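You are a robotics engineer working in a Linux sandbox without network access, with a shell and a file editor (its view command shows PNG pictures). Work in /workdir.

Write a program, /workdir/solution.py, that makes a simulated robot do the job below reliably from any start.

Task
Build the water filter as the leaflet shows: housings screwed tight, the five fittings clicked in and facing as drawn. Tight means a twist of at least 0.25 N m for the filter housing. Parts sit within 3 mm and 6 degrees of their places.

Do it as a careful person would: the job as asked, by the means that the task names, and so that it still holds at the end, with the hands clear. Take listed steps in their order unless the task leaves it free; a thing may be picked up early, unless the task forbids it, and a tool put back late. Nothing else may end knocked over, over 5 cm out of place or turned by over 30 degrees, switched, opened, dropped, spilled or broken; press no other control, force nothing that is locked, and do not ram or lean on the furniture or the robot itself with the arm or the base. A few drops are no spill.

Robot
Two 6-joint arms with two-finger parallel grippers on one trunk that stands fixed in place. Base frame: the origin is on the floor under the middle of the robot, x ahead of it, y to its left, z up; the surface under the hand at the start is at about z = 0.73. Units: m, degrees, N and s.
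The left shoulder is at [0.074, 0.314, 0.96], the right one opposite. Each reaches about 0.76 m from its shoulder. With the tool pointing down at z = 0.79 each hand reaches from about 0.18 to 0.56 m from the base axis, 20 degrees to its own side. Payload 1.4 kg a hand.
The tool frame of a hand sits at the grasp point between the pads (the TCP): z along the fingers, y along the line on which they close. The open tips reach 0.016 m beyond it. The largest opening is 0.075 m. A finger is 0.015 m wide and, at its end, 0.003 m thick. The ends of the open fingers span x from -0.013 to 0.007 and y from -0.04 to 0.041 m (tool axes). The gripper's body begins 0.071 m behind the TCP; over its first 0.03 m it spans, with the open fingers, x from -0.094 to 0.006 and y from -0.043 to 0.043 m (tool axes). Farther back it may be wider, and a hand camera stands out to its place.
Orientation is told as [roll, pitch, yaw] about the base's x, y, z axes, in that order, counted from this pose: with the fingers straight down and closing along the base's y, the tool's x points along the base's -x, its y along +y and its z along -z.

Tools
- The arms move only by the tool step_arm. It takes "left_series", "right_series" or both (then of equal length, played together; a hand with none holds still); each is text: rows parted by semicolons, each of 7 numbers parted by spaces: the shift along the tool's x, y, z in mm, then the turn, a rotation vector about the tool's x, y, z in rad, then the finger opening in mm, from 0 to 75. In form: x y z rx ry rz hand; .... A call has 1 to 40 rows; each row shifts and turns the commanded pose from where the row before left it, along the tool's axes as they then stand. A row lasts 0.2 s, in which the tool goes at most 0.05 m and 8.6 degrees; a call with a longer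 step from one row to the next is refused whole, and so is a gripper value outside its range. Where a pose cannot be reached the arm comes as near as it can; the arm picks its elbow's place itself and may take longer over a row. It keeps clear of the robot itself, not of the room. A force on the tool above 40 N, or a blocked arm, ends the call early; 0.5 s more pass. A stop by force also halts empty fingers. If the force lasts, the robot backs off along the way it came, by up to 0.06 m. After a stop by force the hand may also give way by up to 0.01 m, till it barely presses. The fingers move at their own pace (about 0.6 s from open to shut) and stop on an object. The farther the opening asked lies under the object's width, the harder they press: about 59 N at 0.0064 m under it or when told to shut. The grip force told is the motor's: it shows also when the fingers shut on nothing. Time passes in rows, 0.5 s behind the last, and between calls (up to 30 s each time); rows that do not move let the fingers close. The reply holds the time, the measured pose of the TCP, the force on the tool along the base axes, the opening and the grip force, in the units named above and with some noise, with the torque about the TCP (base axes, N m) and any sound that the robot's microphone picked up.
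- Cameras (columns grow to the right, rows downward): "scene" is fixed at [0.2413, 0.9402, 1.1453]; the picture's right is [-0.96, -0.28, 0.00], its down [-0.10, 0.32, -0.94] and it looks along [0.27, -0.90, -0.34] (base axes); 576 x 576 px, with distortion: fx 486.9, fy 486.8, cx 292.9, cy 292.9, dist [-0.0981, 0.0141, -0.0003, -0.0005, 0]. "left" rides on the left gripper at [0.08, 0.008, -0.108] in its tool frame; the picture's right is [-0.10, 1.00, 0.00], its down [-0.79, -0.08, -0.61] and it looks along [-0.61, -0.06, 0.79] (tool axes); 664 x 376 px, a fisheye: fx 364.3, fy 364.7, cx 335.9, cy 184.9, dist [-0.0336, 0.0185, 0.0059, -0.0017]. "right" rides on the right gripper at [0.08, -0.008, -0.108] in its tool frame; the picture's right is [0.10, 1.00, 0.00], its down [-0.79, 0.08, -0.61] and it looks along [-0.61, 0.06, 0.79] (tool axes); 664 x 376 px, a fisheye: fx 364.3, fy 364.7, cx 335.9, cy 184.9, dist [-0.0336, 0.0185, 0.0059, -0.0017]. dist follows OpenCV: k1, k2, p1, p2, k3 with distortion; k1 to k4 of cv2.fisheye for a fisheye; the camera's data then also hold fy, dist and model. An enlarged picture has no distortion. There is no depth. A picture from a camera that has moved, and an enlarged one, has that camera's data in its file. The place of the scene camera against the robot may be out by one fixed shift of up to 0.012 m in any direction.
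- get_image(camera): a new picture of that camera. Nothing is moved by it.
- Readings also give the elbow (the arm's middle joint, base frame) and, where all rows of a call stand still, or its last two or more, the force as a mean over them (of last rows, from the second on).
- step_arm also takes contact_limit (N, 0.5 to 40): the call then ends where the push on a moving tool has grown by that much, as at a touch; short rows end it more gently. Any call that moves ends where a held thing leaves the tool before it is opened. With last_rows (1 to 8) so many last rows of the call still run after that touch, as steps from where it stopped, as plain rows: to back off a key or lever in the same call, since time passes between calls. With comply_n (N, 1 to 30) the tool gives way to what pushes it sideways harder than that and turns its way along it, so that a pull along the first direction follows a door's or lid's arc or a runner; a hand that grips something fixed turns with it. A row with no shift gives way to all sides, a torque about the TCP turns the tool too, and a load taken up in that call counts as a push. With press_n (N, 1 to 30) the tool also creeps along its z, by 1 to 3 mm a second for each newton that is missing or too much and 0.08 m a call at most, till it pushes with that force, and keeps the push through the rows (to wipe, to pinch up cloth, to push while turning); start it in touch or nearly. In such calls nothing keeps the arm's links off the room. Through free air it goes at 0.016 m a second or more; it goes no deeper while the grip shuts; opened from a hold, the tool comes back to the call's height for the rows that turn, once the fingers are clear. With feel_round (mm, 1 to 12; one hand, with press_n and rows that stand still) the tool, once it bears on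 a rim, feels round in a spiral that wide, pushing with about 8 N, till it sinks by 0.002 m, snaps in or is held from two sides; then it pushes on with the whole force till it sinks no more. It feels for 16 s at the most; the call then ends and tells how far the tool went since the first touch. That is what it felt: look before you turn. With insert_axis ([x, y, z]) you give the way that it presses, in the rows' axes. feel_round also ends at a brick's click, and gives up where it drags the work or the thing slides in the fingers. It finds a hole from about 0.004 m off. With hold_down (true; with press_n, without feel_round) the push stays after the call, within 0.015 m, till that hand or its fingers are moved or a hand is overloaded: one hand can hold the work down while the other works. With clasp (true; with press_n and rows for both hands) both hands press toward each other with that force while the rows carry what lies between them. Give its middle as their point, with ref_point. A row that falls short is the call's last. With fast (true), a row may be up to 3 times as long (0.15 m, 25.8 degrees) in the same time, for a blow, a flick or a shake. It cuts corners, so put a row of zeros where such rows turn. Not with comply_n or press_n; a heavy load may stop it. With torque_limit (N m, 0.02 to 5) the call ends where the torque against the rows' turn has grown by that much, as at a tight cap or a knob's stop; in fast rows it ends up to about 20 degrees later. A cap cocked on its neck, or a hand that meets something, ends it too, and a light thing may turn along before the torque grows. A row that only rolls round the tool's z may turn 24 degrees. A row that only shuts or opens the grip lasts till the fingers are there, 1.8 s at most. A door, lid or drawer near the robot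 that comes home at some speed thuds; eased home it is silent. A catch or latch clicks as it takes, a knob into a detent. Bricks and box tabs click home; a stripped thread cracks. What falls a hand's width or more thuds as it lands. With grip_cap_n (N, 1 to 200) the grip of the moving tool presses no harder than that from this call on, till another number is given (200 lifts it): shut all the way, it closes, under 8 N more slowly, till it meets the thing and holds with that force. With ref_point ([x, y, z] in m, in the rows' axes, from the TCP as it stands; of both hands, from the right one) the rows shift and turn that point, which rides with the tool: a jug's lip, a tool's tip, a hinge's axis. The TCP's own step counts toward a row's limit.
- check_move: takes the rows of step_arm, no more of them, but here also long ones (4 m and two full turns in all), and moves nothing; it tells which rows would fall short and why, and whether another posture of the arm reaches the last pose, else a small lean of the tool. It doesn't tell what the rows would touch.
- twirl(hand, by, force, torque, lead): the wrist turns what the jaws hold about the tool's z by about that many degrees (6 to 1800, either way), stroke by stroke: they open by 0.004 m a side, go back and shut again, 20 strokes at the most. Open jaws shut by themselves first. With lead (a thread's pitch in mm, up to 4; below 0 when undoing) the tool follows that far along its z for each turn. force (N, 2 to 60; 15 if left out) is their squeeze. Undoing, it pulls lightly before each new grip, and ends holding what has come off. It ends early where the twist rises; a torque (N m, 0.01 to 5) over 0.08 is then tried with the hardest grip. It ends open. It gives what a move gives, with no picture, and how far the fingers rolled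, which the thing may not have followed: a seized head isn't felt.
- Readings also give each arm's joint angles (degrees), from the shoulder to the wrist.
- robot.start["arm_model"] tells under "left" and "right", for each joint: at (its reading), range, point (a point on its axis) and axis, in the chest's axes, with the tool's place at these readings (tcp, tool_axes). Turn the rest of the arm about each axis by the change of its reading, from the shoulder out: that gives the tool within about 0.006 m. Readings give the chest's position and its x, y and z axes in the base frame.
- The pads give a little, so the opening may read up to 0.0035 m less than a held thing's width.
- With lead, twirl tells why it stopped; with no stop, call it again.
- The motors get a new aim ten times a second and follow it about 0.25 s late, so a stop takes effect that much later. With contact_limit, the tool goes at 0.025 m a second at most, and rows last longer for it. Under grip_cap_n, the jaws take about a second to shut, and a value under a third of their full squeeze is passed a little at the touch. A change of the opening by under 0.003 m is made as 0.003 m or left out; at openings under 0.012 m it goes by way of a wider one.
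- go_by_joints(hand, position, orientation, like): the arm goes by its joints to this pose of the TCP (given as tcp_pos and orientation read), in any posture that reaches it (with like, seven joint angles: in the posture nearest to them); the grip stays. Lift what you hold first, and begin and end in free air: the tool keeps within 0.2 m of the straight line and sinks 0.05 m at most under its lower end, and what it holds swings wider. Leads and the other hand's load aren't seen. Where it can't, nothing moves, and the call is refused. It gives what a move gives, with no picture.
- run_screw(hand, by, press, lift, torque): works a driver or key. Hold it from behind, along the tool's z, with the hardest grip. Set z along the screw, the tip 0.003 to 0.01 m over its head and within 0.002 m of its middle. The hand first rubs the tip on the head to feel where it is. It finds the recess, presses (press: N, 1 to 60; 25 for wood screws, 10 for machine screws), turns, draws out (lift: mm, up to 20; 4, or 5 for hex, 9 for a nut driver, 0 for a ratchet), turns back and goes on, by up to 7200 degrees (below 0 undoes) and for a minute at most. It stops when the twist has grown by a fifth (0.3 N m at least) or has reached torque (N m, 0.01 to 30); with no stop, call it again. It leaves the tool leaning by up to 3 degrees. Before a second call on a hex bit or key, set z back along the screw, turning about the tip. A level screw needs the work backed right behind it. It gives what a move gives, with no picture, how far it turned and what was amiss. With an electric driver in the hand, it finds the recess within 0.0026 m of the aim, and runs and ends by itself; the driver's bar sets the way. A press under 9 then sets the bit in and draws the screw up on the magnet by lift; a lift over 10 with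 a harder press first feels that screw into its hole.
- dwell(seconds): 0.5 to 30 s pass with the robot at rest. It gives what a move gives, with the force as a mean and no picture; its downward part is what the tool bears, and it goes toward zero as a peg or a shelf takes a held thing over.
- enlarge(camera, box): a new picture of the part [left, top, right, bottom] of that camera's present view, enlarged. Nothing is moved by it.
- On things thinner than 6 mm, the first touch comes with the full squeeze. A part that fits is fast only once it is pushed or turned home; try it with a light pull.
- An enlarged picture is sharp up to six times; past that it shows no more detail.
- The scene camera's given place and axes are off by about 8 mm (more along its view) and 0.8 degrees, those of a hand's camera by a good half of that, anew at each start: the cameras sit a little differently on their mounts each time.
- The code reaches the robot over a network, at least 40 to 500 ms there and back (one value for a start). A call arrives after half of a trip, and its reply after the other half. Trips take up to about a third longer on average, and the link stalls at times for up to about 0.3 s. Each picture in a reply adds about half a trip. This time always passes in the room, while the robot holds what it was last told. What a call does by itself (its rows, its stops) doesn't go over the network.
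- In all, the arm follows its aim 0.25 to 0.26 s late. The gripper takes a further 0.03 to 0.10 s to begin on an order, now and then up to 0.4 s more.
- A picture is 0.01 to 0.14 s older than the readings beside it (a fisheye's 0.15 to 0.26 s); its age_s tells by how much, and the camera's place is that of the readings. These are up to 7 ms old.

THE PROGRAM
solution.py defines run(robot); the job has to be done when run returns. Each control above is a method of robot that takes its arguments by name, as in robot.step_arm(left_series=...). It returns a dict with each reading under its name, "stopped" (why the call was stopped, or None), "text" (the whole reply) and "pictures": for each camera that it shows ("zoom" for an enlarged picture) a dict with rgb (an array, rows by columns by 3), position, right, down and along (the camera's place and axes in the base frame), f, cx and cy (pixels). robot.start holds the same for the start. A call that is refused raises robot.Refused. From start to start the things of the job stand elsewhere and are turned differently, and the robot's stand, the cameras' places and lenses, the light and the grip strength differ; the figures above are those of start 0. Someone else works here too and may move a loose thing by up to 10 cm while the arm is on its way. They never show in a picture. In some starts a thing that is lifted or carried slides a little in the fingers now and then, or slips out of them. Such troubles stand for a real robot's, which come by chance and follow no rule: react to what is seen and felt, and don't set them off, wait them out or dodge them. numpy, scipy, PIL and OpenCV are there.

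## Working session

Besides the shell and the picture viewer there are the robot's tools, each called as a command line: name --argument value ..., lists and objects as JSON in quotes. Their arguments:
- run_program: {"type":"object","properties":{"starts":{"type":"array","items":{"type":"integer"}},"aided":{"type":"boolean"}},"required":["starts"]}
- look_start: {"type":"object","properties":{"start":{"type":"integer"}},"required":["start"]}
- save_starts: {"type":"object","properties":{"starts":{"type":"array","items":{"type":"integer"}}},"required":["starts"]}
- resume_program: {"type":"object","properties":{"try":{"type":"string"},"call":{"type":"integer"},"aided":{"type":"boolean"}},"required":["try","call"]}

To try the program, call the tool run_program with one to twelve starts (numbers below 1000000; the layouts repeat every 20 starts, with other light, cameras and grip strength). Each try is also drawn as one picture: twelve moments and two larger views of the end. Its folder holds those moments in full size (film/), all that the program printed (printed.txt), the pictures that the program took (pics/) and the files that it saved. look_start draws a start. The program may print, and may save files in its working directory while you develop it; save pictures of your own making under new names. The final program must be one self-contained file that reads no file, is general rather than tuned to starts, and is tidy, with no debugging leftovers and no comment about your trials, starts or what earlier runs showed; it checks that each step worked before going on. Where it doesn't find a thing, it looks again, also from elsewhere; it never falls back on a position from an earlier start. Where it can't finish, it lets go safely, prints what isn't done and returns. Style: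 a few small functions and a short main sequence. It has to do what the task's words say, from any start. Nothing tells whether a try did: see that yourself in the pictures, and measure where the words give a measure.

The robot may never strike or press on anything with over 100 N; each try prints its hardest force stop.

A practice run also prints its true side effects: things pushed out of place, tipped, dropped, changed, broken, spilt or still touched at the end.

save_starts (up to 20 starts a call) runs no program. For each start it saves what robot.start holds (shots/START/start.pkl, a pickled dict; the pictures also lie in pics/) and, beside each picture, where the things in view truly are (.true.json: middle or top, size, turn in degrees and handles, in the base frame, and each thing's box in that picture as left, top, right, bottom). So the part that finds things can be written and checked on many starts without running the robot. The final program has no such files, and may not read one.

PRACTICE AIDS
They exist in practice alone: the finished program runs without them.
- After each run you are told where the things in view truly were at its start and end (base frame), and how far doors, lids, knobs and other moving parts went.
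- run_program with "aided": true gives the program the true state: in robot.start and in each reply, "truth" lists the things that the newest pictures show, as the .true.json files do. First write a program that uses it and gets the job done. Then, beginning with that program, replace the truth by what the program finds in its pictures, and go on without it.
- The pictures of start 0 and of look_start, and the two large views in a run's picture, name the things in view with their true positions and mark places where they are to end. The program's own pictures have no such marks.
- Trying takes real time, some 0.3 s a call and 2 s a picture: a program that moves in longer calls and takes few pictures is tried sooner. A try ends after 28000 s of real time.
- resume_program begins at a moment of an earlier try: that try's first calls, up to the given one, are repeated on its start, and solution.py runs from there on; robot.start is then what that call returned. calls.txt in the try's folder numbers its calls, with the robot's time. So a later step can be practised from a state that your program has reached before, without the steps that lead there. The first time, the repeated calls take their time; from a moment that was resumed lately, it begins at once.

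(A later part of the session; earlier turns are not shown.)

```bash
cd /workdir && ls && ls src dev && wc -l src/*.py dev/*.py && cat src/s1.py
```

```text
dev
pics
runs
shots
solution.py
src
start0
dev:
base.py
cal1.py
cal2.pkl
cal2.py
common.py
dbg.py
e1.py
e2.py
e3.py
e4.py
e5.py
e6.py
e7.py
fing.py
geo.py
hooks.py
mk.sh
mont.py
mounts.pkl
pfit.py
plot.py
vis.py

src:
s1.py
s2.py
s3.py
s4.py
  314 src/s1.py
  229 src/s2.py
   87 src/s3.py
  103 src/s4.py
   22 dev/base.py
   28 dev/cal1.py
   34 dev/cal2.py
   51 dev/common.py
   22 dev/dbg.py
   28 dev/e1.py
   29 dev/e2.py
   45 dev/e3.py
   23 dev/e4.py
   17 dev/e5.py
   27 dev/e6.py
   31 dev/e7.py
   27 dev/fing.py
   29 dev/geo.py
   27 dev/hooks.py
   15 dev/mont.py
   21 dev/pfit.py
   15 dev/plot.py
  313 dev/vis.py
 1537 total
"""Build the water filter of the leaflet. Lengths are in mm, angles in degrees, forces in N.

The arms' readings are some millimetres and degrees out, so each hand finds its true place by laying a model of
the filter's base onto its camera's pictures. Parts are found, and measured in the grip, in the same way.
"""
import itertools
from dataclasses import dataclass
from functools import cached_property, lru_cache

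import cv2
import numpy as np
from scipy.linalg import block_diag
from scipy.spatial import ConvexHull
from scipy.spatial.transform import Rotation


class Trouble(Exception):
    """A step did not work."""


# ---------------------------------------------------------------- poses


def frame(position=(0, 0, 0), turn=(0, 0, 0)):
    """A 4x4 pose from a position and a rotation vector."""
    pose = np.eye(4)
    pose[:3, :3] = cv2.Rodrigues(np.radians(np.asarray(turn, float)))[0]
    pose[:3, 3] = position
    return pose


def carry(pose, points):
    return np.asarray(points, float) @ pose[:3, :3].T + pose[:3, 3]


def inverse(pose):
    return np.linalg.inv(pose)


def nudged(pose, step):
    """The pose shifted by step[:3] and turned about its own origin by step[3:], in outer axes."""
    moved = frame(turn=step[3:]) @ pose
    moved[:3, 3] = pose[:3, 3] + step[:3]
    return moved


def raised(pose, height):
    return frame((0, 0, height)) @ pose


def between(start, end):
    """The step for which nudged(start, step) is end."""
    turn = Rotation.from_matrix(end[:3, :3] @ start[:3, :3].T).as_rotvec(degrees=True)
    return np.r_[end[:3, 3] - start[:3, 3], turn]


def slopes_of(poses_of, x, step=0.01):
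    """How each of the poses that poses_of(x) gives moves with each entry of x."""
    moved = np.array([poses_of(x + step * unit) for unit in np.eye(len(x))])
    change = (moved - poses_of(x)) / step
    spin = np.degrees(change[..., :3, :3] @ moved[..., :3, :3].swapaxes(-1, -2))
    return np.concatenate([change[..., :3, 3], spin[..., (2, 0, 1), (1, 2, 0)]], axis=-1).transpose(1, 2, 0)


def along(poses, pace):
    """Poses on straight lines through these, at most pace mm and a fifth as many degrees apart."""
    for start, goal in zip(poses, poses[1:]):
        step = between(start, goal)
        count = int(np.ceil(max(np.linalg.norm(step[:3]), 5 * np.linalg.norm(step[3:])) / pace))
        for k in range(1, count + 1):
            yield nudged(start, step * k / count)


# ---------------------------------------------------------------- shapes


class Shape:
    """The edges that a thing shows, and the convex solids with which it hides and meets others."""

    def __init__(self):
        self.edges = np.zeros((0, 6))
        self.flanks = []
        self.solids = []

    def line(self, a, b, spacing=4):
        a, b = np.array(a, float), np.array(b, float)
        length = np.linalg.norm(b - a)
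        count = max(1, int(length / spacing))
        points = a + np.outer((np.arange(count) + 0.5) / count, b - a)
        self.edges = np.vstack([self.edges, np.hstack([points, np.tile((b - a) / length, (count, 1))])])
        return self

    def loop(self, corners, spacing=4):
        for a, b in zip(corners, np.roll(corners, 1, axis=0)):
            self.line(a, b, spacing)
        return self

    def circle(self, radius, z, at=np.eye(4)):
        angle = np.linspace(0, 2 * np.pi, int(np.clip(2 * radius, 16, 48)), endpoint=False)
        c, s, zero = np.cos(angle), np.sin(angle), 0 * angle
        points = carry(at, np.c_[radius * c, radius * s, zero + z])
        self.edges = np.vstack([self.edges, np.hstack([points, np.c_[-s, c, zero] @ at[:3, :3].T])])
        return self

    def lump(self, corners):
        """A solid round these corners, without edges to look for."""
        self.solids.append((np.unique(ConvexHull(corners).equations.round(6), axis=0) * (1, 1, 1, -1), None))
        return self

    def box(self, low, high, spacing=4):
        (x0, y0, z0), (x1, y1, z1) = low, high
        plan = [(x0, y0), (x1, y0), (x1, y1), (x0, y1)]
        for z in (z0, z1):
            self.loop([(x, y, z) for x, y in plan], spacing)
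        for x, y in plan:
            self.line((x, y, z0), (x, y, z1), spacing)
        return self.lump(corners_of(low, high))

    def turned(self, profile, bore=0, at=np.eye(4), rims=True):
        """A solid of revolution from its (radius, z) outline, bottom to top."""
        for radius, z in profile * rims:
            self.circle(radius, z, at)
        for (r0, z0), (r1, z1) in zip(profile, profile[1:]):
            if z1 > z0:
                self.flanks.append((r0, z0, r1, z1, at))
                hollow = cone_planes(bore + 1, z0 - 9, bore + 1, z1 + 9, at) if bore else None
                self.solids.append((cone_planes(r0, z0, r1, z1, at), hollow))
        if bore:
            self.circle(bore, profile[0][1], at).circle(bore, profile[-1][1], at)
        return self

    def outline(self, eye):
        """Edge points with their directions, the flanks' included, as seen from eye."""
        found = [self.edges]
        for r0, z0, r1, z1, at in self.flanks:
            x, y, z = carry(inverse(at), eye)
            cosine = (r0 + (r1 - r0) * (z - z0) / (z1 - z0)) / max(np.hypot(x, y), 1e-6)
            if abs(cosine) < 1 and z1 - z0 > 3:
                for angle in np.arctan2(y, x) + np.arccos(cosine) * np.array([1, -1]):
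                    out = np.array([np.cos(angle), np.sin(angle), 0])
                    ends = carry(at, [out * r0 + (0, 0, z0), out * r1 + (0, 0, z1)])
                    found.append(Shape().line(*ends, spacing=3).edges)
        return np.vstack(found)

    def hides(self, points, eye, margin=-0.4):
        """Which points lie behind this shape, grown by margin."""
        hidden = np.zeros(len(points), bool)
        for planes, hollow in self.solids:
            enter, leave = crossing(planes, points, eye, margin)
            enter, leave = np.maximum(enter, 0), np.minimum(leave, 1)
            struck = enter < leave
            if hollow is not None:
                start, end = crossing(hollow, points, eye, -margin - 1)
                struck &= (start > enter) | (end < leave)
            hidden |= struck
        return hidden

    def distances(self, points):
        """Roughly how far each point lies outside this shape."""
        return np.min([(points @ planes[:, :3].T - planes[:, 3]).max(1) for planes, _ in self.solids], axis=0)

    @cached_property
    def skin(self):
        """Points that cover the surface."""
        points = grid((90, 6), (150, 6), (90, 6)) + (0, 0, 59)
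        return np.vstack([self.edges[:, :3], points[np.abs(self.distances(points) + 3) < 3.1]])


def corners_of(low, high):
    return np.array(list(itertools.product(*zip(low, high))), float)


def cone_planes(r0, z0, r1, z1, at):
    angle = np.linspace(0, 2 * np.pi, 24, endpoint=False)
    slope = (r1 - r0) / (z1 - z0)
    sides = np.c_[np.cos(angle), np.sin(angle), np.full(24, -slope), np.full(24, r0 - slope * z0)]
    planes = np.vstack([sides / np.hypot(1, slope), [0, 0, 1, z1], [0, 0, -1, -z0]])
    normals = planes[:, :3] @ at[:3, :3].T
    return np.c_[normals, planes[:, 3] + normals @ at[:3, 3]]


def crossing(planes, points, eye, margin):
    """Where the rays from the points to the eye enter and leave a convex solid (0 to 1)."""
    room = planes[:, 3] + margin - points @ planes[:, :3].T
    rate = (eye - points) @ planes[:, :3].T
    share = room / np.where(np.abs(rate) < 1e-9, 1e-9, rate)
    return np.where(rate < 0, share, -np.inf).max(1), np.where(rate >= 0, share, np.inf).min(1)


# ---------------------------------------------------------------- pictures

GAMMA = 1.8


class Picture:
    def __init__(self, data, pose):
        self.data, self.pose = data, pose
        self.rgb = cv2.GaussianBlur(np.asarray(data["rgb"], np.float32), (0, 0), 0.7)

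    def project(self, points):
        """Pixels of points that are given in the camera's own frame."""
        data = self.data
        side = np.maximum(np.hypot(points[..., 0], points[..., 1]), 1e-9)
        if data.get("model") == "fisheye":
            angle = np.arctan2(side, points[..., 2])
            out = angle * np.polyval(np.r_[data["dist"][::-1], 1], np.minimum(angle, 1.3) ** 2)
        else:
            out = side / np.maximum(points[..., 2], 1e-3)
        focus = data["f"], data.get("fy", data["f"])
        return points[..., :2] * (out / side)[..., None] * focus + (data["cx"], data["cy"])

    def within(self, pixels, border=3):
        return np.all((pixels > border) & (pixels < np.array(self.rgb.shape[1::-1]) - 1 - border), axis=-1)

    def sample(self, pixels):
        flat = pixels.reshape(len(pixels), -1, 2).astype(np.float32)
        values = cv2.remap(self.rgb, flat[..., 0], flat[..., 1], cv2.INTER_LINEAR, borderMode=cv2.BORDER_REPLICATE)
        return values.reshape(pixels.shape[:-1] + (3,))

    def visible(self, shape, pose, blockers=()):
        """The edges that the shape shows at this pose, in its own frame; blockers are (shape, pose, margin)."""
        eye = self.pose[:3, 3]
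        edges = shape.outline(carry(inverse(pose), eye))
        edges = edges[self.within(self.project(carry(inverse(self.pose) @ pose, edges[:, :3])))]
        for other, place, margin in [(shape, pose, -0.4), *blockers]:
            into = inverse(place)
            edges = edges[~other.hides(carry(into @ pose, edges[:, :3]), carry(into, eye), margin)]
        return edges


def pixels_and_normals(picture, edges, pose):
    pixels = picture.project(carry(pose, edges[:, :3]))
    along = picture.project(carry(pose, edges[:, :3] + 0.1 * edges[:, 3:])) - pixels
    along /= np.maximum(np.linalg.norm(along, axis=1, keepdims=True), 1e-9)
    return pixels, along[:, ::-1] * (-1, 1)


def nearest_edges(picture, pixels, normals, reach):
    """For each pixel, how far along its normal the picture has an edge, and how clear that is (0 to 1)."""
    offsets = np.arange(-reach - 1.5, reach + 1.6, 0.5)
    line = pixels[:, None] + offsets[:, None] * normals[:, None]
    aside = 1.2 * normals[:, None, ::-1] * (1, -1)
    light = sum(picture.sample(line + k * aside) for k in (-1, 0, 1)) / 3
    light = 255 * (light / 255) ** GAMMA
    steep = np.linalg.norm((light[:, 2:] - light[:, :-2]) / (light.mean(1, keepdims=True) + 25), axis=2)
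    before, middle, after = steep[:, :-2], steep[:, 1:-1], steep[:, 2:]
    clear = middle ** 2 / (middle ** 2 + 0.05 ** 2)
    merit = (middle >= before) * (middle >= after) * clear * middle ** 0.3 * np.exp(-(offsets[2:-2] / reach) ** 2)
    pick = np.arange(len(pixels)), merit.argmax(1)
    fine = (after[pick] - before[pick]) / np.maximum(2 * middle[pick] - before[pick] - after[pick], 1e-6)
    return offsets[2:-2][pick[1]] + 0.25 * np.clip(fine, -1, 1), clear[pick] * (merit[pick] > 0)


def fit(sights, poses_of, doubt, start=None, reaches=(8, 6, 4, 3, 2, 2, 2)):
    """Lay edges onto pictures. Each sight is (picture, edges); poses_of(x) gives their poses in the cameras'
    frames for the unknowns x, which are expected round zero with the covariance doubt.
    Returns x, its covariance and, for each sight, which edges were met."""
    belief = np.linalg.inv(doubt)
    x = np.zeros(len(doubt)) if start is None else start
    couplings = slopes_of(poses_of, x)
    for reach in reaches:
        normal, right, met = belief.copy(), -belief @ x, []
        for (picture, edges), pose, coupling in zip(sights, poses_of(x), couplings):
            if not len(edges):
                met.append(np.zeros(0))
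                continue
            pixels, normals = pixels_and_normals(picture, edges, pose)
            moved = [picture.project(carry(nudged(pose, step), edges[:, :3])) for step in 0.01 * np.eye(6)]
            slopes = ((moved - pixels) * normals).sum(2).T / 0.01 @ coupling
            miss, clear = nearest_edges(picture, pixels, normals, reach)
            weight = clear * picture.within(pixels) / (1 + (2.5 * miss / reach) ** 2)
            normal += slopes.T @ (slopes * weight[:, None])
            right += slopes.T @ (weight * miss)
            met.append((clear > 0.3) & (np.abs(miss) < 1.2))
        x = x + np.linalg.solve(normal, right)
    return x, np.linalg.inv(normal), met


def share_of(*met):
    """The share of edges that were met; a few alone do not count for much."""
    return sum(np.sum(hits) for hits in met) / max(30, sum(len(hits) for hits in met))


def edge_maps(picture, blur):
    """Edge strength for each of eight normal directions."""
    dx, dy = (cv2.Sobel(np.log(picture.rgb + 25), cv2.CV_32F, i, 1 - i) / 8 for i in (1, 0))
    total = (dx ** 2 + dy ** 2).sum(2)
    maps = []
    for angle in np.arange(8) * np.pi / 8:
        power = ((dx * np.cos(angle) + dy * np.sin(angle)) ** 2).sum(2)
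        strength = ((power / (total + 1e-9)) ** 4 * total / (total + 0.05 ** 2)).astype(np.float32)
        maps.append(cv2.GaussianBlur(strength, (0, 0), blur) - cv2.GaussianBlur(strength, (0, 0), 4 * blur))
    return np.array(maps)


def edge_scores(picture, edges, poses, blur=2):
    """How well the edges lie on the picture's for each of many poses in the camera's frame."""
    maps, scores = edge_maps(picture, blur), []
    for batch in np.array_split(poses, 1 + len(poses) * len(edges) // 200000):
        points = edges[:, :3] @ batch[:, :3, :3].transpose(0, 2, 1) + batch[:, None, :3, 3]
        pixels = picture.project(points)
        along = picture.project(points + edges[:, 3:] @ batch[:, :3, :3].transpose(0, 2, 1)) - pixels
        way = np.round(np.arctan2(along[..., 0], -along[..., 1]) * 8 / np.pi).astype(int) % 8
        inside = picture.within(pixels)
        column, row = np.moveaxis(np.round(pixels * inside[..., None]).astype(int), -1, 0)
        scores.append((maps[way, row, column] * inside).mean(1))
    return np.concatenate(scores)


def grid(*ranges):
    """All combinations of steps, each range given as (extent to either side, spacing)."""
    return np.array(list(itertools.product(*(np.arange(-(e // s), e // s + 1) * s for e, s in ranges))), float)
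```

```bash
cd /workdir && cat src/s2.py
```

```text
# ---------------------------------------------------------------- the robot's build

CHEST = frame((0, 0, 960))
DOWNWARD = frame(turn=(0, 180, 0))
LINKS = [((20, 0, 0), (0, 1, 0)), ((0, 0, 264), (0, 1, 0)), ((-60, 0, 245), (0, 1, 0))]
JOINT_LOW, JOINT_HIGH = np.array([-148, -88, 30, -88, 2, -118]), np.array([173, 118, 175, 88, 178, 118])
CAMERA_MOUNT = {"left": frame((80, 7.8, -107), (-28.42, -31.37, 91.75)),
                "right": frame((79.9, -7.8, -107.7), (-30.57, -27.72, 81.1))}
FINGER_BACK = [(5.9, 3.14, 12.4), (6.0, 5.06, 1.4), (6.0, 7.37, -11.6), (6.8, 13.94, -29.6), (6.8, 21.5, -47.6)]
FINGER_FRONT = [(-12.7, 0.77, 10.4), (-22.1, 0.77, -1.6), (-29.6, 0.77, -13.6), (-37.1, 0.77, -25.6)]
OPEN = 75


def hand_pose(position, lean=0, heading=0, roll=0):
    """A tool pose with the fingers leaning from straight down toward the heading."""
    return frame(position, (0, 0, heading)) @ frame(turn=(roll, 0, 0)) @ frame(turn=(0, -lean, 0)) @ DOWNWARD


@lru_cache
def gripper(width):
    """The hand's shape in its tool frame, with the edges of the fingers that its own camera sees."""
    shape = Shape().lump(corners_of((-94, -43, -200), (6, 43, -62)))
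    for side in (1, -1):
        def placed(points):
            return (np.array(points) + (0, width / 2, 0)) * (1, side, 1)
        for curve in (FINGER_BACK, FINGER_FRONT)[:1 + (width > 30)]:
            for a, b in zip(placed(curve), placed(curve)[1:]):
                shape.line(a, b, 2.5)
        shape.line(*placed([(3.8, 0.5, 18.2), (3.8, 2, 18.2)]), 0.5)
        knuckle = [(6, 0, -12), (-29, 0, -12), (6, 7.5, -12), (-29, 5, -12)]
        shape.lump(placed(knuckle + [(6, 0, 16), (-9, 0, 16), (6, 3, 16), (-9, 3, 16)]))
        shape.lump(placed(knuckle + [(6, 0, -66), (-66, 0, -66), (6, 28, -66), (-66, 20, -66)]))
    return shape


CAMERA_BODY = Shape().lump(corners_of((6, -28, -130), (98, 28, -104)))


def chain(joints, side):
    """The TCP's pose in the chest's frame at six joint angles, with each joint's axis and a point on it."""
    links = [((60, 300 * side, 0), (0, 0, -side)), *LINKS, ((0, 0, 73.5), (-side, 0, 0)), ((0, 0, 0), (0, 0, -side))]
    pose, axes, points = np.eye(4), [], []
    for (offset, axis), angle in zip(links, joints - np.array([0, 0, 0, 0, 90, 0])):
        pose = pose @ frame(offset, np.multiply(axis, angle))
        axes.append(pose[:3, :3] @ axis)
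        points.append(pose[:3, 3])
    return pose @ frame((44.1, 0, 166.8)), np.array(axes), np.array(points)


def solve_joints(pose, side):
    """The joint angles, elbow up, for a TCP pose in the chest's frame; beyond its reach the arm is stretched out."""
    wrist = carry(pose, (-44.1, 0, -166.8)) - (60, 300 * side, 0)
    swing = np.degrees(np.arctan2(wrist[1], wrist[0]))
    into = frame(turn=(0, 0, -swing))
    pitch, bend, spin = Rotation.from_matrix((into @ pose)[:3, :3]).as_euler("YXZ", degrees=True)
    out, _, up = carry(into, wrist) - (20, 0, 0) - carry(frame(turn=(0, pitch, 0)), (0, 0, 73.5))
    upper, fore = 264, np.hypot(60, 245)
    span = np.clip(np.hypot(out, up), upper - fore + 0.01, upper + fore - 0.01)
    shoulder = np.degrees(np.arctan2(out, up) - np.arccos((upper ** 2 + span ** 2 - fore ** 2) / (2 * upper * span)))
    elbow = np.degrees(np.arccos((span ** 2 - upper ** 2 - fore ** 2) / (2 * upper * fore)) + np.arctan2(60, 245))
    flex = (pitch - shoulder - elbow + 180) % 360 - 180
    return np.array([-side * swing, shoulder, elbow, flex, 90 - side * bend, -side * spin])


def weight_levers(joints, side):
    """How hard the hand's weight pulls each joint round, as a share of its pull on a lever of 300 mm."""
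    pose, axes, points = chain(joints, side)
    return (np.cross(carry(pose, (-44, 0, -110)) - points, (0, 0, -1)) * axes).sum(1) / 300


# ---------------------------------------------------------------- one arm

# What may be amiss in an arm's readings: the stand (6), the joints' zeros (6), their sag (6) and a local rest (6).
ERROR_MEAN = np.r_[0, 0, 0, 0, -0.7, 0, np.zeros(6), 0, 0.1, 0.7, 1.3, 0.2, 0, np.zeros(6)]
ERROR_SPREAD = np.r_[12, 8, 5, 0.4, 0.4, 0.5, 0.6, 0.6, 0.7, 3.5, 2, 2, 0.01, 0.4, 0.5, 0.6, 0.3, 0.01, np.full(6, 0.13)]
BACKLASH = np.array([0.22, 0.08, 0, 0, 0, 0])
FRICTION = np.array([0.42, 0.88, 0.6, 0.5, 0.4, 0.25])
RUN_UP = np.array([0.9, 1, 1, 1, 1.2, 1])
SMALLEST_TURN = np.array([0.04, 0.04, 0.05, 0.07, 0.08, 0.1])
STIFFNESS = np.radians([80, 80, 80, 10, 10, 10])


def reachable(joints, margin=0):
    return np.all((joints > JOINT_LOW + margin) & (joints < JOINT_HIGH - margin))


class Arm:
    """Moves a hand to true poses: it keeps an estimate of the readings' errors and of the joints' friction."""

    def __init__(self, robot, name):
        self.robot, self.name, self.side = robot, name, 1 if name == "left" else -1
        self.mount = CAMERA_MOUNT[name]
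        self.errors, self.doubt = ERROR_MEAN.copy(), np.diag(ERROR_SPREAD ** 2)
        self.bias, self.friction = np.zeros(6), FRICTION
        self.joints = self.aim = np.delete(robot.start[f"{name}_joint angles"], 2)
        self.command, self.opening = chain(self.aim, self.side)[0], OPEN
        self.read(robot.start)

    def read(self, reply):
        told = frame(np.multiply(reply[f"{self.name}_tcp_pos"], 1000))
        told[:3, :3] = Rotation.from_euler("xyz", reply[f"{self.name}_orientation"], degrees=True).as_matrix()
        motors = solve_joints(inverse(CHEST) @ told @ DOWNWARD, self.side)
        self.joints = np.clip(self.joints, motors - BACKLASH, motors + BACKLASH)
        self.width, self.reply = 1000 * reply[f"{self.name}_width"], reply

    def forget(self, angle):
        """The local part of the errors fades as the joints turn."""
        keep = np.r_[np.ones(18), np.full(6, np.exp(-0.15 - angle / 25))]
        self.errors = self.errors * keep
        self.doubt = self.doubt * np.outer(keep, keep) + np.diag((1 - keep ** 2) * ERROR_SPREAD ** 2)

    def pose_with(self, errors):
        stand, zeros, sag, rest = errors.reshape(4, 6)
        true = self.joints + zeros + rest + sag * weight_levers(self.joints, self.side)
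        return nudged(CHEST, stand) @ chain(true, self.side)[0]

    @property
    def pose(self):
        return self.pose_with(self.errors)

    def joints_for(self, goal):
        stand, zeros, sag, rest = self.errors.reshape(4, 6)
        joints = plain = solve_joints(inverse(nudged(CHEST, stand)) @ goal, self.side) - zeros - rest
        for _ in range(2):
            joints = plain - sag * weight_levers(joints, self.side)
        return joints

    def path(self, poses, pace):
        return [self.joints_for(pose) for pose in along(poses, pace)]

    def drive(self, aims, rest=2, **options):
        """Send the motors through these joint aims, a row for each, and then let them rest."""
        rows = []
        for aim in aims:
            for pose in along([self.command, chain(aim, self.side)[0]], 40):
                row = between(np.eye(4), inverse(self.command) @ pose)
                shift, turn = row[:3].round(1), np.radians(row[3:]).round(4)
                rows.append(" ".join(f"{value:.4f}" for value in (*shift, *turn, self.opening)))
                self.command = self.command @ frame(shift, np.degrees(turn))
            self.aim = aim
        rows += [f"0 0 0 0 0 0 {self.opening:.1f}"] * rest
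        for first in range(0, len(rows), 40):
            reply = self.robot.step_arm(**{f"{self.name}_series": ";".join(rows[first:first + 40])}, **options)
            if reply["stopped"]:
                break
        self.read(reply)
        if reply["stopped"]:
            raise Trouble(f"the {self.name} arm was stopped: {reply['stopped']}")

    def follow(self, path, free=True):
        """Go through these joint angles, leading each joint by its friction. In free air the lead is learned,
        and the motors are eased at the end so that nothing creeps."""
        last, ways, aims = self.joints, np.zeros(6), []
        self.forget(np.abs(path[-1] - last).max())
        for joints in path:
            moves = np.abs(joints - last) > SMALLEST_TURN
            self.joints = np.where(moves & (np.sign(joints - last) != ways), last, self.joints)
            ways = np.where(moves, np.sign(joints - last), ways)
            aims = aims or [last + self.bias + 0.9 * ways * self.friction]
            last = np.where(moves, joints, last)
            aims.append(last + self.bias + ways * self.friction)
        self.drive(aims + [aims[-1]] * 2 + [last + self.bias] * free, rest=0)
        if free:
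            surprise = np.clip(last - self.joints, -0.8, 0.8) * np.abs(ways)
            self.bias = self.bias + 0.5 * surprise
            self.friction = np.clip(self.friction + 0.12 * ways * surprise, 0.5 * FRICTION, 2 * FRICTION)

    def move(self, *goals, pace=25, free=True):
        self.follow(self.path([self.pose, *goals], pace) or [self.joints], free)

    def lower(self, goal, height=12, then=(), free=True):
        """Come down onto a pose exactly, and then go on slowly through others. Joints stick and jump over
        small angles, so each is given a run-up."""
        top = raised(goal, height)
        down = [self.joints_for(top), *self.path([top, goal], max(3.1, height / 10))]
        travel = down[-1] - down[0]
        ways = np.where(np.abs(travel) > 0.3, np.sign(travel), 1)
        extra = ways * np.maximum(RUN_UP - ways * travel, 0)
        path = self.path([self.pose, top], 12)[:-1]
        path += [joints - extra * left for joints, left in zip(down, np.linspace(1, 0, len(down)))]
        self.follow(path + self.path([goal, *then], 3.1), free)

    def strain(self, point, force, torque=(0, 0, 0)):
        """How far the motors' aims must lead for the hand to put this force (N) and torque (N m) on a point."""
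        pose, axes, points = chain(self.joints, self.side)
        into = pose @ inverse(self.pose)
        force, torque = into[:3, :3] @ force, into[:3, :3] @ torque
        return ((np.cross(carry(into, point) - points, force) / 1000 + torque) * axes).sum(1) / STIFFNESS

    def ease(self):
        """Take the strain off the motors where the hand stands."""
        for _ in range(3):
            before = self.joints
            self.drive(np.linspace(self.aim, self.joints + self.bias, 4)[1:], rest=1)
            if np.abs(self.joints - before).max() < 0.3:
                break

    def jump(self, goal):
        """Go to a pose in free air by the robot's own planning, which also sets the motors' aim afresh."""
        self.aim = self.joints_for(goal)
        self.command = chain(self.aim, self.side)[0]
        told = CHEST @ self.command @ DOWNWARD
        angles = Rotation.from_matrix(told[:3, :3]).as_euler("xyz", degrees=True)
        self.read(self.robot.go_by_joints(hand=self.name, position=(told[:3, 3] / 1000).tolist(),
                                          orientation=angles.tolist(), like=np.insert(self.aim, 2, 0).tolist()))
        self.drive([])

    def grip(self, opening, force=200):
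        self.opening = opening
        self.drive([], rest=7, grip_cap_n=force)

    def picture(self):
        reply = self.robot.get_image(camera=self.name)
        self.read(reply)
        return Picture(reply["pictures"][self.name], self.pose @ self.mount)

    def find_mount(self):
        """Measure how the camera sits on the hand, from the fingers in its picture."""
        picture, hand = self.picture(), gripper(round(self.width, 1))
        edges, steps = picture.visible(hand, self.pose), grid(*[(12, 1.5)] * 3, *[(0, 1)] * 3)

        def seen(step):
            return [inverse(nudged(CAMERA_MOUNT[self.name], step))]
        best = steps[edge_scores(picture, edges, np.array([seen(step)[0] for step in steps]), 3).argmax()]
        step, _, met = fit([(picture, edges)], seen, np.diag([3.3] * 3 + [0.27] * 3) ** 2, best)
        self.mount = inverse(seen(step)[0])
        return share_of(*met)
```

```bash
cd /workdir && cat src/s3.py src/s4.py
```

```text
# ---------------------------------------------------------------- the parts

COLLARS = [frame((34.5, y, 0)) for y in (85, 0, -85)]
PORTS = [frame((-45.5, y, 0)) for y in (122, 60, 0, -60, -122)]
BOARD = -30


def base_shape():
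    shape = Shape().box((-77.5, -145, -26.5), (77.5, 145, 0), 5)
    for at in PORTS:
        shape.circle(6.2, 0, at)
    for at in COLLARS:
        shape.turned([(22.85, 0), (22.85, 13.5)], 19.3, at).turned([(5.4, 0), (5.4, 22.5), (3.9, 24)], at=at)
        shape.loop(carry(at, [(-49.8, -27.2, 0), (-37.6, -27.2, 0), (-37.6, 27.2, 0), (-49.8, 27.2, 0)]))
    return shape


def brace_shape():
    shape = Shape().box((-14, -105, 0), (14, 105, 12))
    for y in (-85, 0, 85):
        shape.circle(6.8, 12, frame((0, y, 0)))
    return shape


def tap_shape():
    shape = Shape().turned([(9.6, 2), (9.6, 25.2)])
    bend = [(0, 32.2 * (np.cos(a) - 1), 103.7 + 32.2 * np.sin(a)) for a in np.linspace(0, np.pi, 9)]
    pipe = np.array([(0, 0, 25.2), *bend, (0, -64.4, 94)])
    for start, way in zip(pipe, np.diff(pipe, axis=0)):
        at = frame(start, (np.degrees(np.arctan2(-way[1], way[2])), 0, 0))
        shape.turned([(5.1, 0), (5.1, np.linalg.norm(way))], at=at, rims=False)
    return shape


def elbow_shape():
    nozzle = [(7.2, 10), (7.2, 24.1), (7.8, 24.1), (7.8, 28.9)]
    return Shape().turned([(9.8, 2), (9.8, 32)]).turned(nozzle, at=frame((0, 0, 23.6), (-90, 0, 0)))


@dataclass(eq=False)
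class Kind:
    shape: Shape
    width: float
    grip: tuple
    squeeze: float
    seat: float
    mouth: float
    stands: float = 0


RING = Kind(Shape().turned([(28.9, 0.7), (28.9, 4.6)], 23.4), 57, (-7, 0, 11), 4, 0, 13.5, 8)
CARTRIDGE = Kind(Shape().turned([(17.1, 0), (17.1, 6.3), (17.1, 84.7), (17.1, 91.2), (5.2, 91.2), (5.2, 101)]), 34, (-4, 0, 64), 25, 0, 24)
CAP = Kind(Shape().turned([(20, 0), (20, 10.7), (17, 15.2)]), 40, (-6, 0, 17.5), 20, 91.5, 102)
HOUSING = Kind(Shape().turned([(27, 0), (27, 114), (20, 118.4), (5.7, 118.4), (5.7, 132)]), 54, (0, 0, 100), 30, 5, 107)
BRACE = Kind(brace_shape(), 28, (0, 0, 17), 40, 123, 137)
GAUGE = Kind(Shape().turned([(18.5, 11.1), (18.5, 26.7)]).circle(16.9, 26.7), 37, (0, 0, 25), 40, 0, 12, 14)
DRAIN = Kind(Shape().turned([(10.8, 2.6), (10.8, 19.3), (9.5, 20.3)]), 21.6, (0, 0, 20), 40, 0, 12, 14)
VALVE = Kind(Shape().turned([(10.5, 2), (10.5, 10.5)]).box((-5.1, -18.5, 11.2), (5.1, 18.5, 25.8), 2.5), 37, (0, 0, 24), 40, 0, 12, 14)
TAP = Kind(tap_shape(), 19.2, (0, 0, 22), 40, 0, 12, 14)
ELBOW = Kind(elbow_shape(), 19.6, (0, 0, 22), 40, 0, 12, 14)
BASE = Kind(base_shape(), 0, (0, 0, 0), 0, 0, 0)

# How far a part may lie from where it is thought to be: shifts and turns, in the hand's axes if it is held.
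STANDING = (5, 5, 0.5, 0.2, 0.2, 3)
HELD = (2, 0.7, 2, 0.7, 2.5, 0.7)
SEATED = (0.4, 0.4, 1.5, 0.8, 0.8, 2)
FIXED = (0.001,) * 6


class Part:
    def __init__(self, name, kind, socket=None, place=None):
        self.name, self.kind, self.shape, self.socket = name, kind, kind.shape, socket
        self.hand, self.place, self.spread, self.share = None, place, STANDING, 0

    @property
    def pose(self):
        return self.hand.pose @ self.place if self.hand else self.place

    def pass_to(self, hand, spread):
        pose = self.pose
        self.hand, self.place, self.spread = hand, inverse(hand.pose) @ pose if hand else pose, spread

    def moved(self, step):
        """Its place after a small step; a held part turns about the pads."""
        return frame(step[:3], step[3:]) @ self.place if self.hand else nudged(self.place, step)


# ---------------------------------------------------------------- the bench


class Bench:
    """What is known of the base, the parts and the two hands."""

    def __init__(self, robot):
        self.left, self.right = self.arms = Arm(robot, "left"), Arm(robot, "right")
        self.base, self.parts = Part("base", BASE), []
        self.base.spread = FIXED

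    def blockers(self, but):
        things = [(part.shape, part.pose, 1) for part in [self.base, *self.parts] if part is not but]
        return things + [(gripper(round(arm.width)), arm.pose, 2) for arm in self.arms]

    def observe(self, arms, parts=()):
        """Take a picture with each arm, and fit the arms' errors and the parts' places to them all at once.
        Each part, the base too, is left with the share of its edges that were met."""
        pictures, parts = [arm.picture() for arm in arms], [self.base, *parts]
        states = [(arm.errors, arm.doubt) for arm in arms], [part.place for part in parts]
        tries = []
        for reaches, slack in (((10, 8, 6, 4, 3, 2), 0), ((24, 20, 16, 12, 9, 6, 4, 3, 2), 0.3)):
            self.restore(arms, parts, states)
            for arm in arms:
                arm.doubt = arm.doubt + np.diag(np.r_[np.zeros(18), np.full(6, slack ** 2)])
            met = self.match(arms, pictures, parts, reaches)
            tries.append((share_of(*met) - slack / 5, ([(arm.errors, arm.doubt) for arm in arms], [part.place for part in parts]), met))
            if all(len(hits) < 30 or hits.mean() > 0.6 for hits in met):
                break
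        _, state, met = max(tries, key=lambda entry: entry[0])
        self.restore(arms, parts, state)
        for k, part in enumerate(parts):
            part.share = share_of(*met[k::len(parts)])
        for arm, picture in zip(arms, pictures):
            picture.pose = arm.pose @ arm.mount
        return pictures

    @staticmethod
    def restore(arms, parts, state):
        for arm, (errors, doubt) in zip(arms, state[0]):
            arm.errors, arm.doubt = errors, doubt
        for part, place in zip(parts, state[1]):
            part.place = place

    def match(self, arms, pictures, parts, reaches, start=None):
        errors, places = [arm.errors for arm in arms], [part.place for part in parts]
        cuts = np.cumsum([24] * len(arms) + [6] * len(parts))
        doubt = block_diag(*[arm.doubt for arm in arms], *[np.diag(part.spread) ** 2 for part in parts])

        def apply(x):
            steps = np.split(x, cuts)
            for arm, error, step in zip(arms, errors, steps):
                arm.errors = error + step
            for part, place, step in zip(parts, places, steps[len(arms):]):
                part.place = place
                part.place = part.moved(step)
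            for arm, picture in zip(arms, pictures):
                picture.pose = arm.pose @ arm.mount
            poses = [part.pose for part in parts]
            return [inverse(picture.pose) @ pose for picture in pictures for pose in poses]
        x = np.zeros(len(doubt)) if start is None else start
        for stage in (reaches, (3, 2, 2)):
            apply(x)
            sights = [(picture, picture.visible(part.shape, part.pose, self.blockers(part)))
                      for picture in pictures for part in parts]
            x, rest, met = fit(sights, apply, doubt, x, stage)
        apply(x)
        for arm, cut in zip(arms, cuts):
            arm.doubt = rest[cut - 24:cut, cut - 24:cut]
        return met

    def cloud(self, but=()):
        return np.vstack([carry(part.pose, part.shape.skin) for part in [self.base, *self.parts] if part not in but])

    def load(self, arm):
        return [part for part in self.parts if part.hand is arm]

    def room(self, pose, cloud, width, load=()):
        """How near a hand at this pose, and the parts it holds, come to the points of the cloud or the board."""
        points = carry(inverse(pose), cloud)
        points = points[np.linalg.norm(points - (0, 0, -40), axis=1) < 210]
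        solids = [(gripper(round(width)), np.eye(4)), (CAMERA_BODY, np.eye(4))]
        solids += [(part.shape, part.place) for part in load]
        gaps = [shape.distances(carry(inverse(at), points)).min(initial=99) for shape, at in solids]
        lows = [carry(pose, [(6, 0, 16), (98, -28, -104), (98, 28, -104)])]
        lows += [carry(pose @ part.place, part.shape.edges[:, :3]) for part in load]
        return min(*gaps, np.vstack(lows)[:, 2].min() - self.base.pose[2, 3] - BOARD - 10)

    def travel(self, arm, goal):
        """Take the hand to a pose over and round whatever is in the way."""
        start, load, width = arm.pose, self.load(arm), max(arm.width, arm.opening)
        cloud = self.cloud(load)
        least = min(20, *(self.room(pose, cloud, width, load) - 2 for pose in (start, goal)))
        low = min(start[2, 3], goal[2, 3])
        for rise, back in sorted(itertools.product(range(0, 241, 20), range(0, 201, 40)), key=sum):
            ends = [frame((-back, 0, max(0, low + rise - pose[2, 3]))) @ pose for pose in (start, goal)]
            route = [start, *ends, goal]
            if all(reachable(joints) for joints in arm.path(route, 40)) and all(
                    self.room(pose, cloud, width, load) > least for pose in along(route, 12)):
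                return arm.move(*route[1:])
        raise Trouble(f"no free way for the {arm.name} hand")
```

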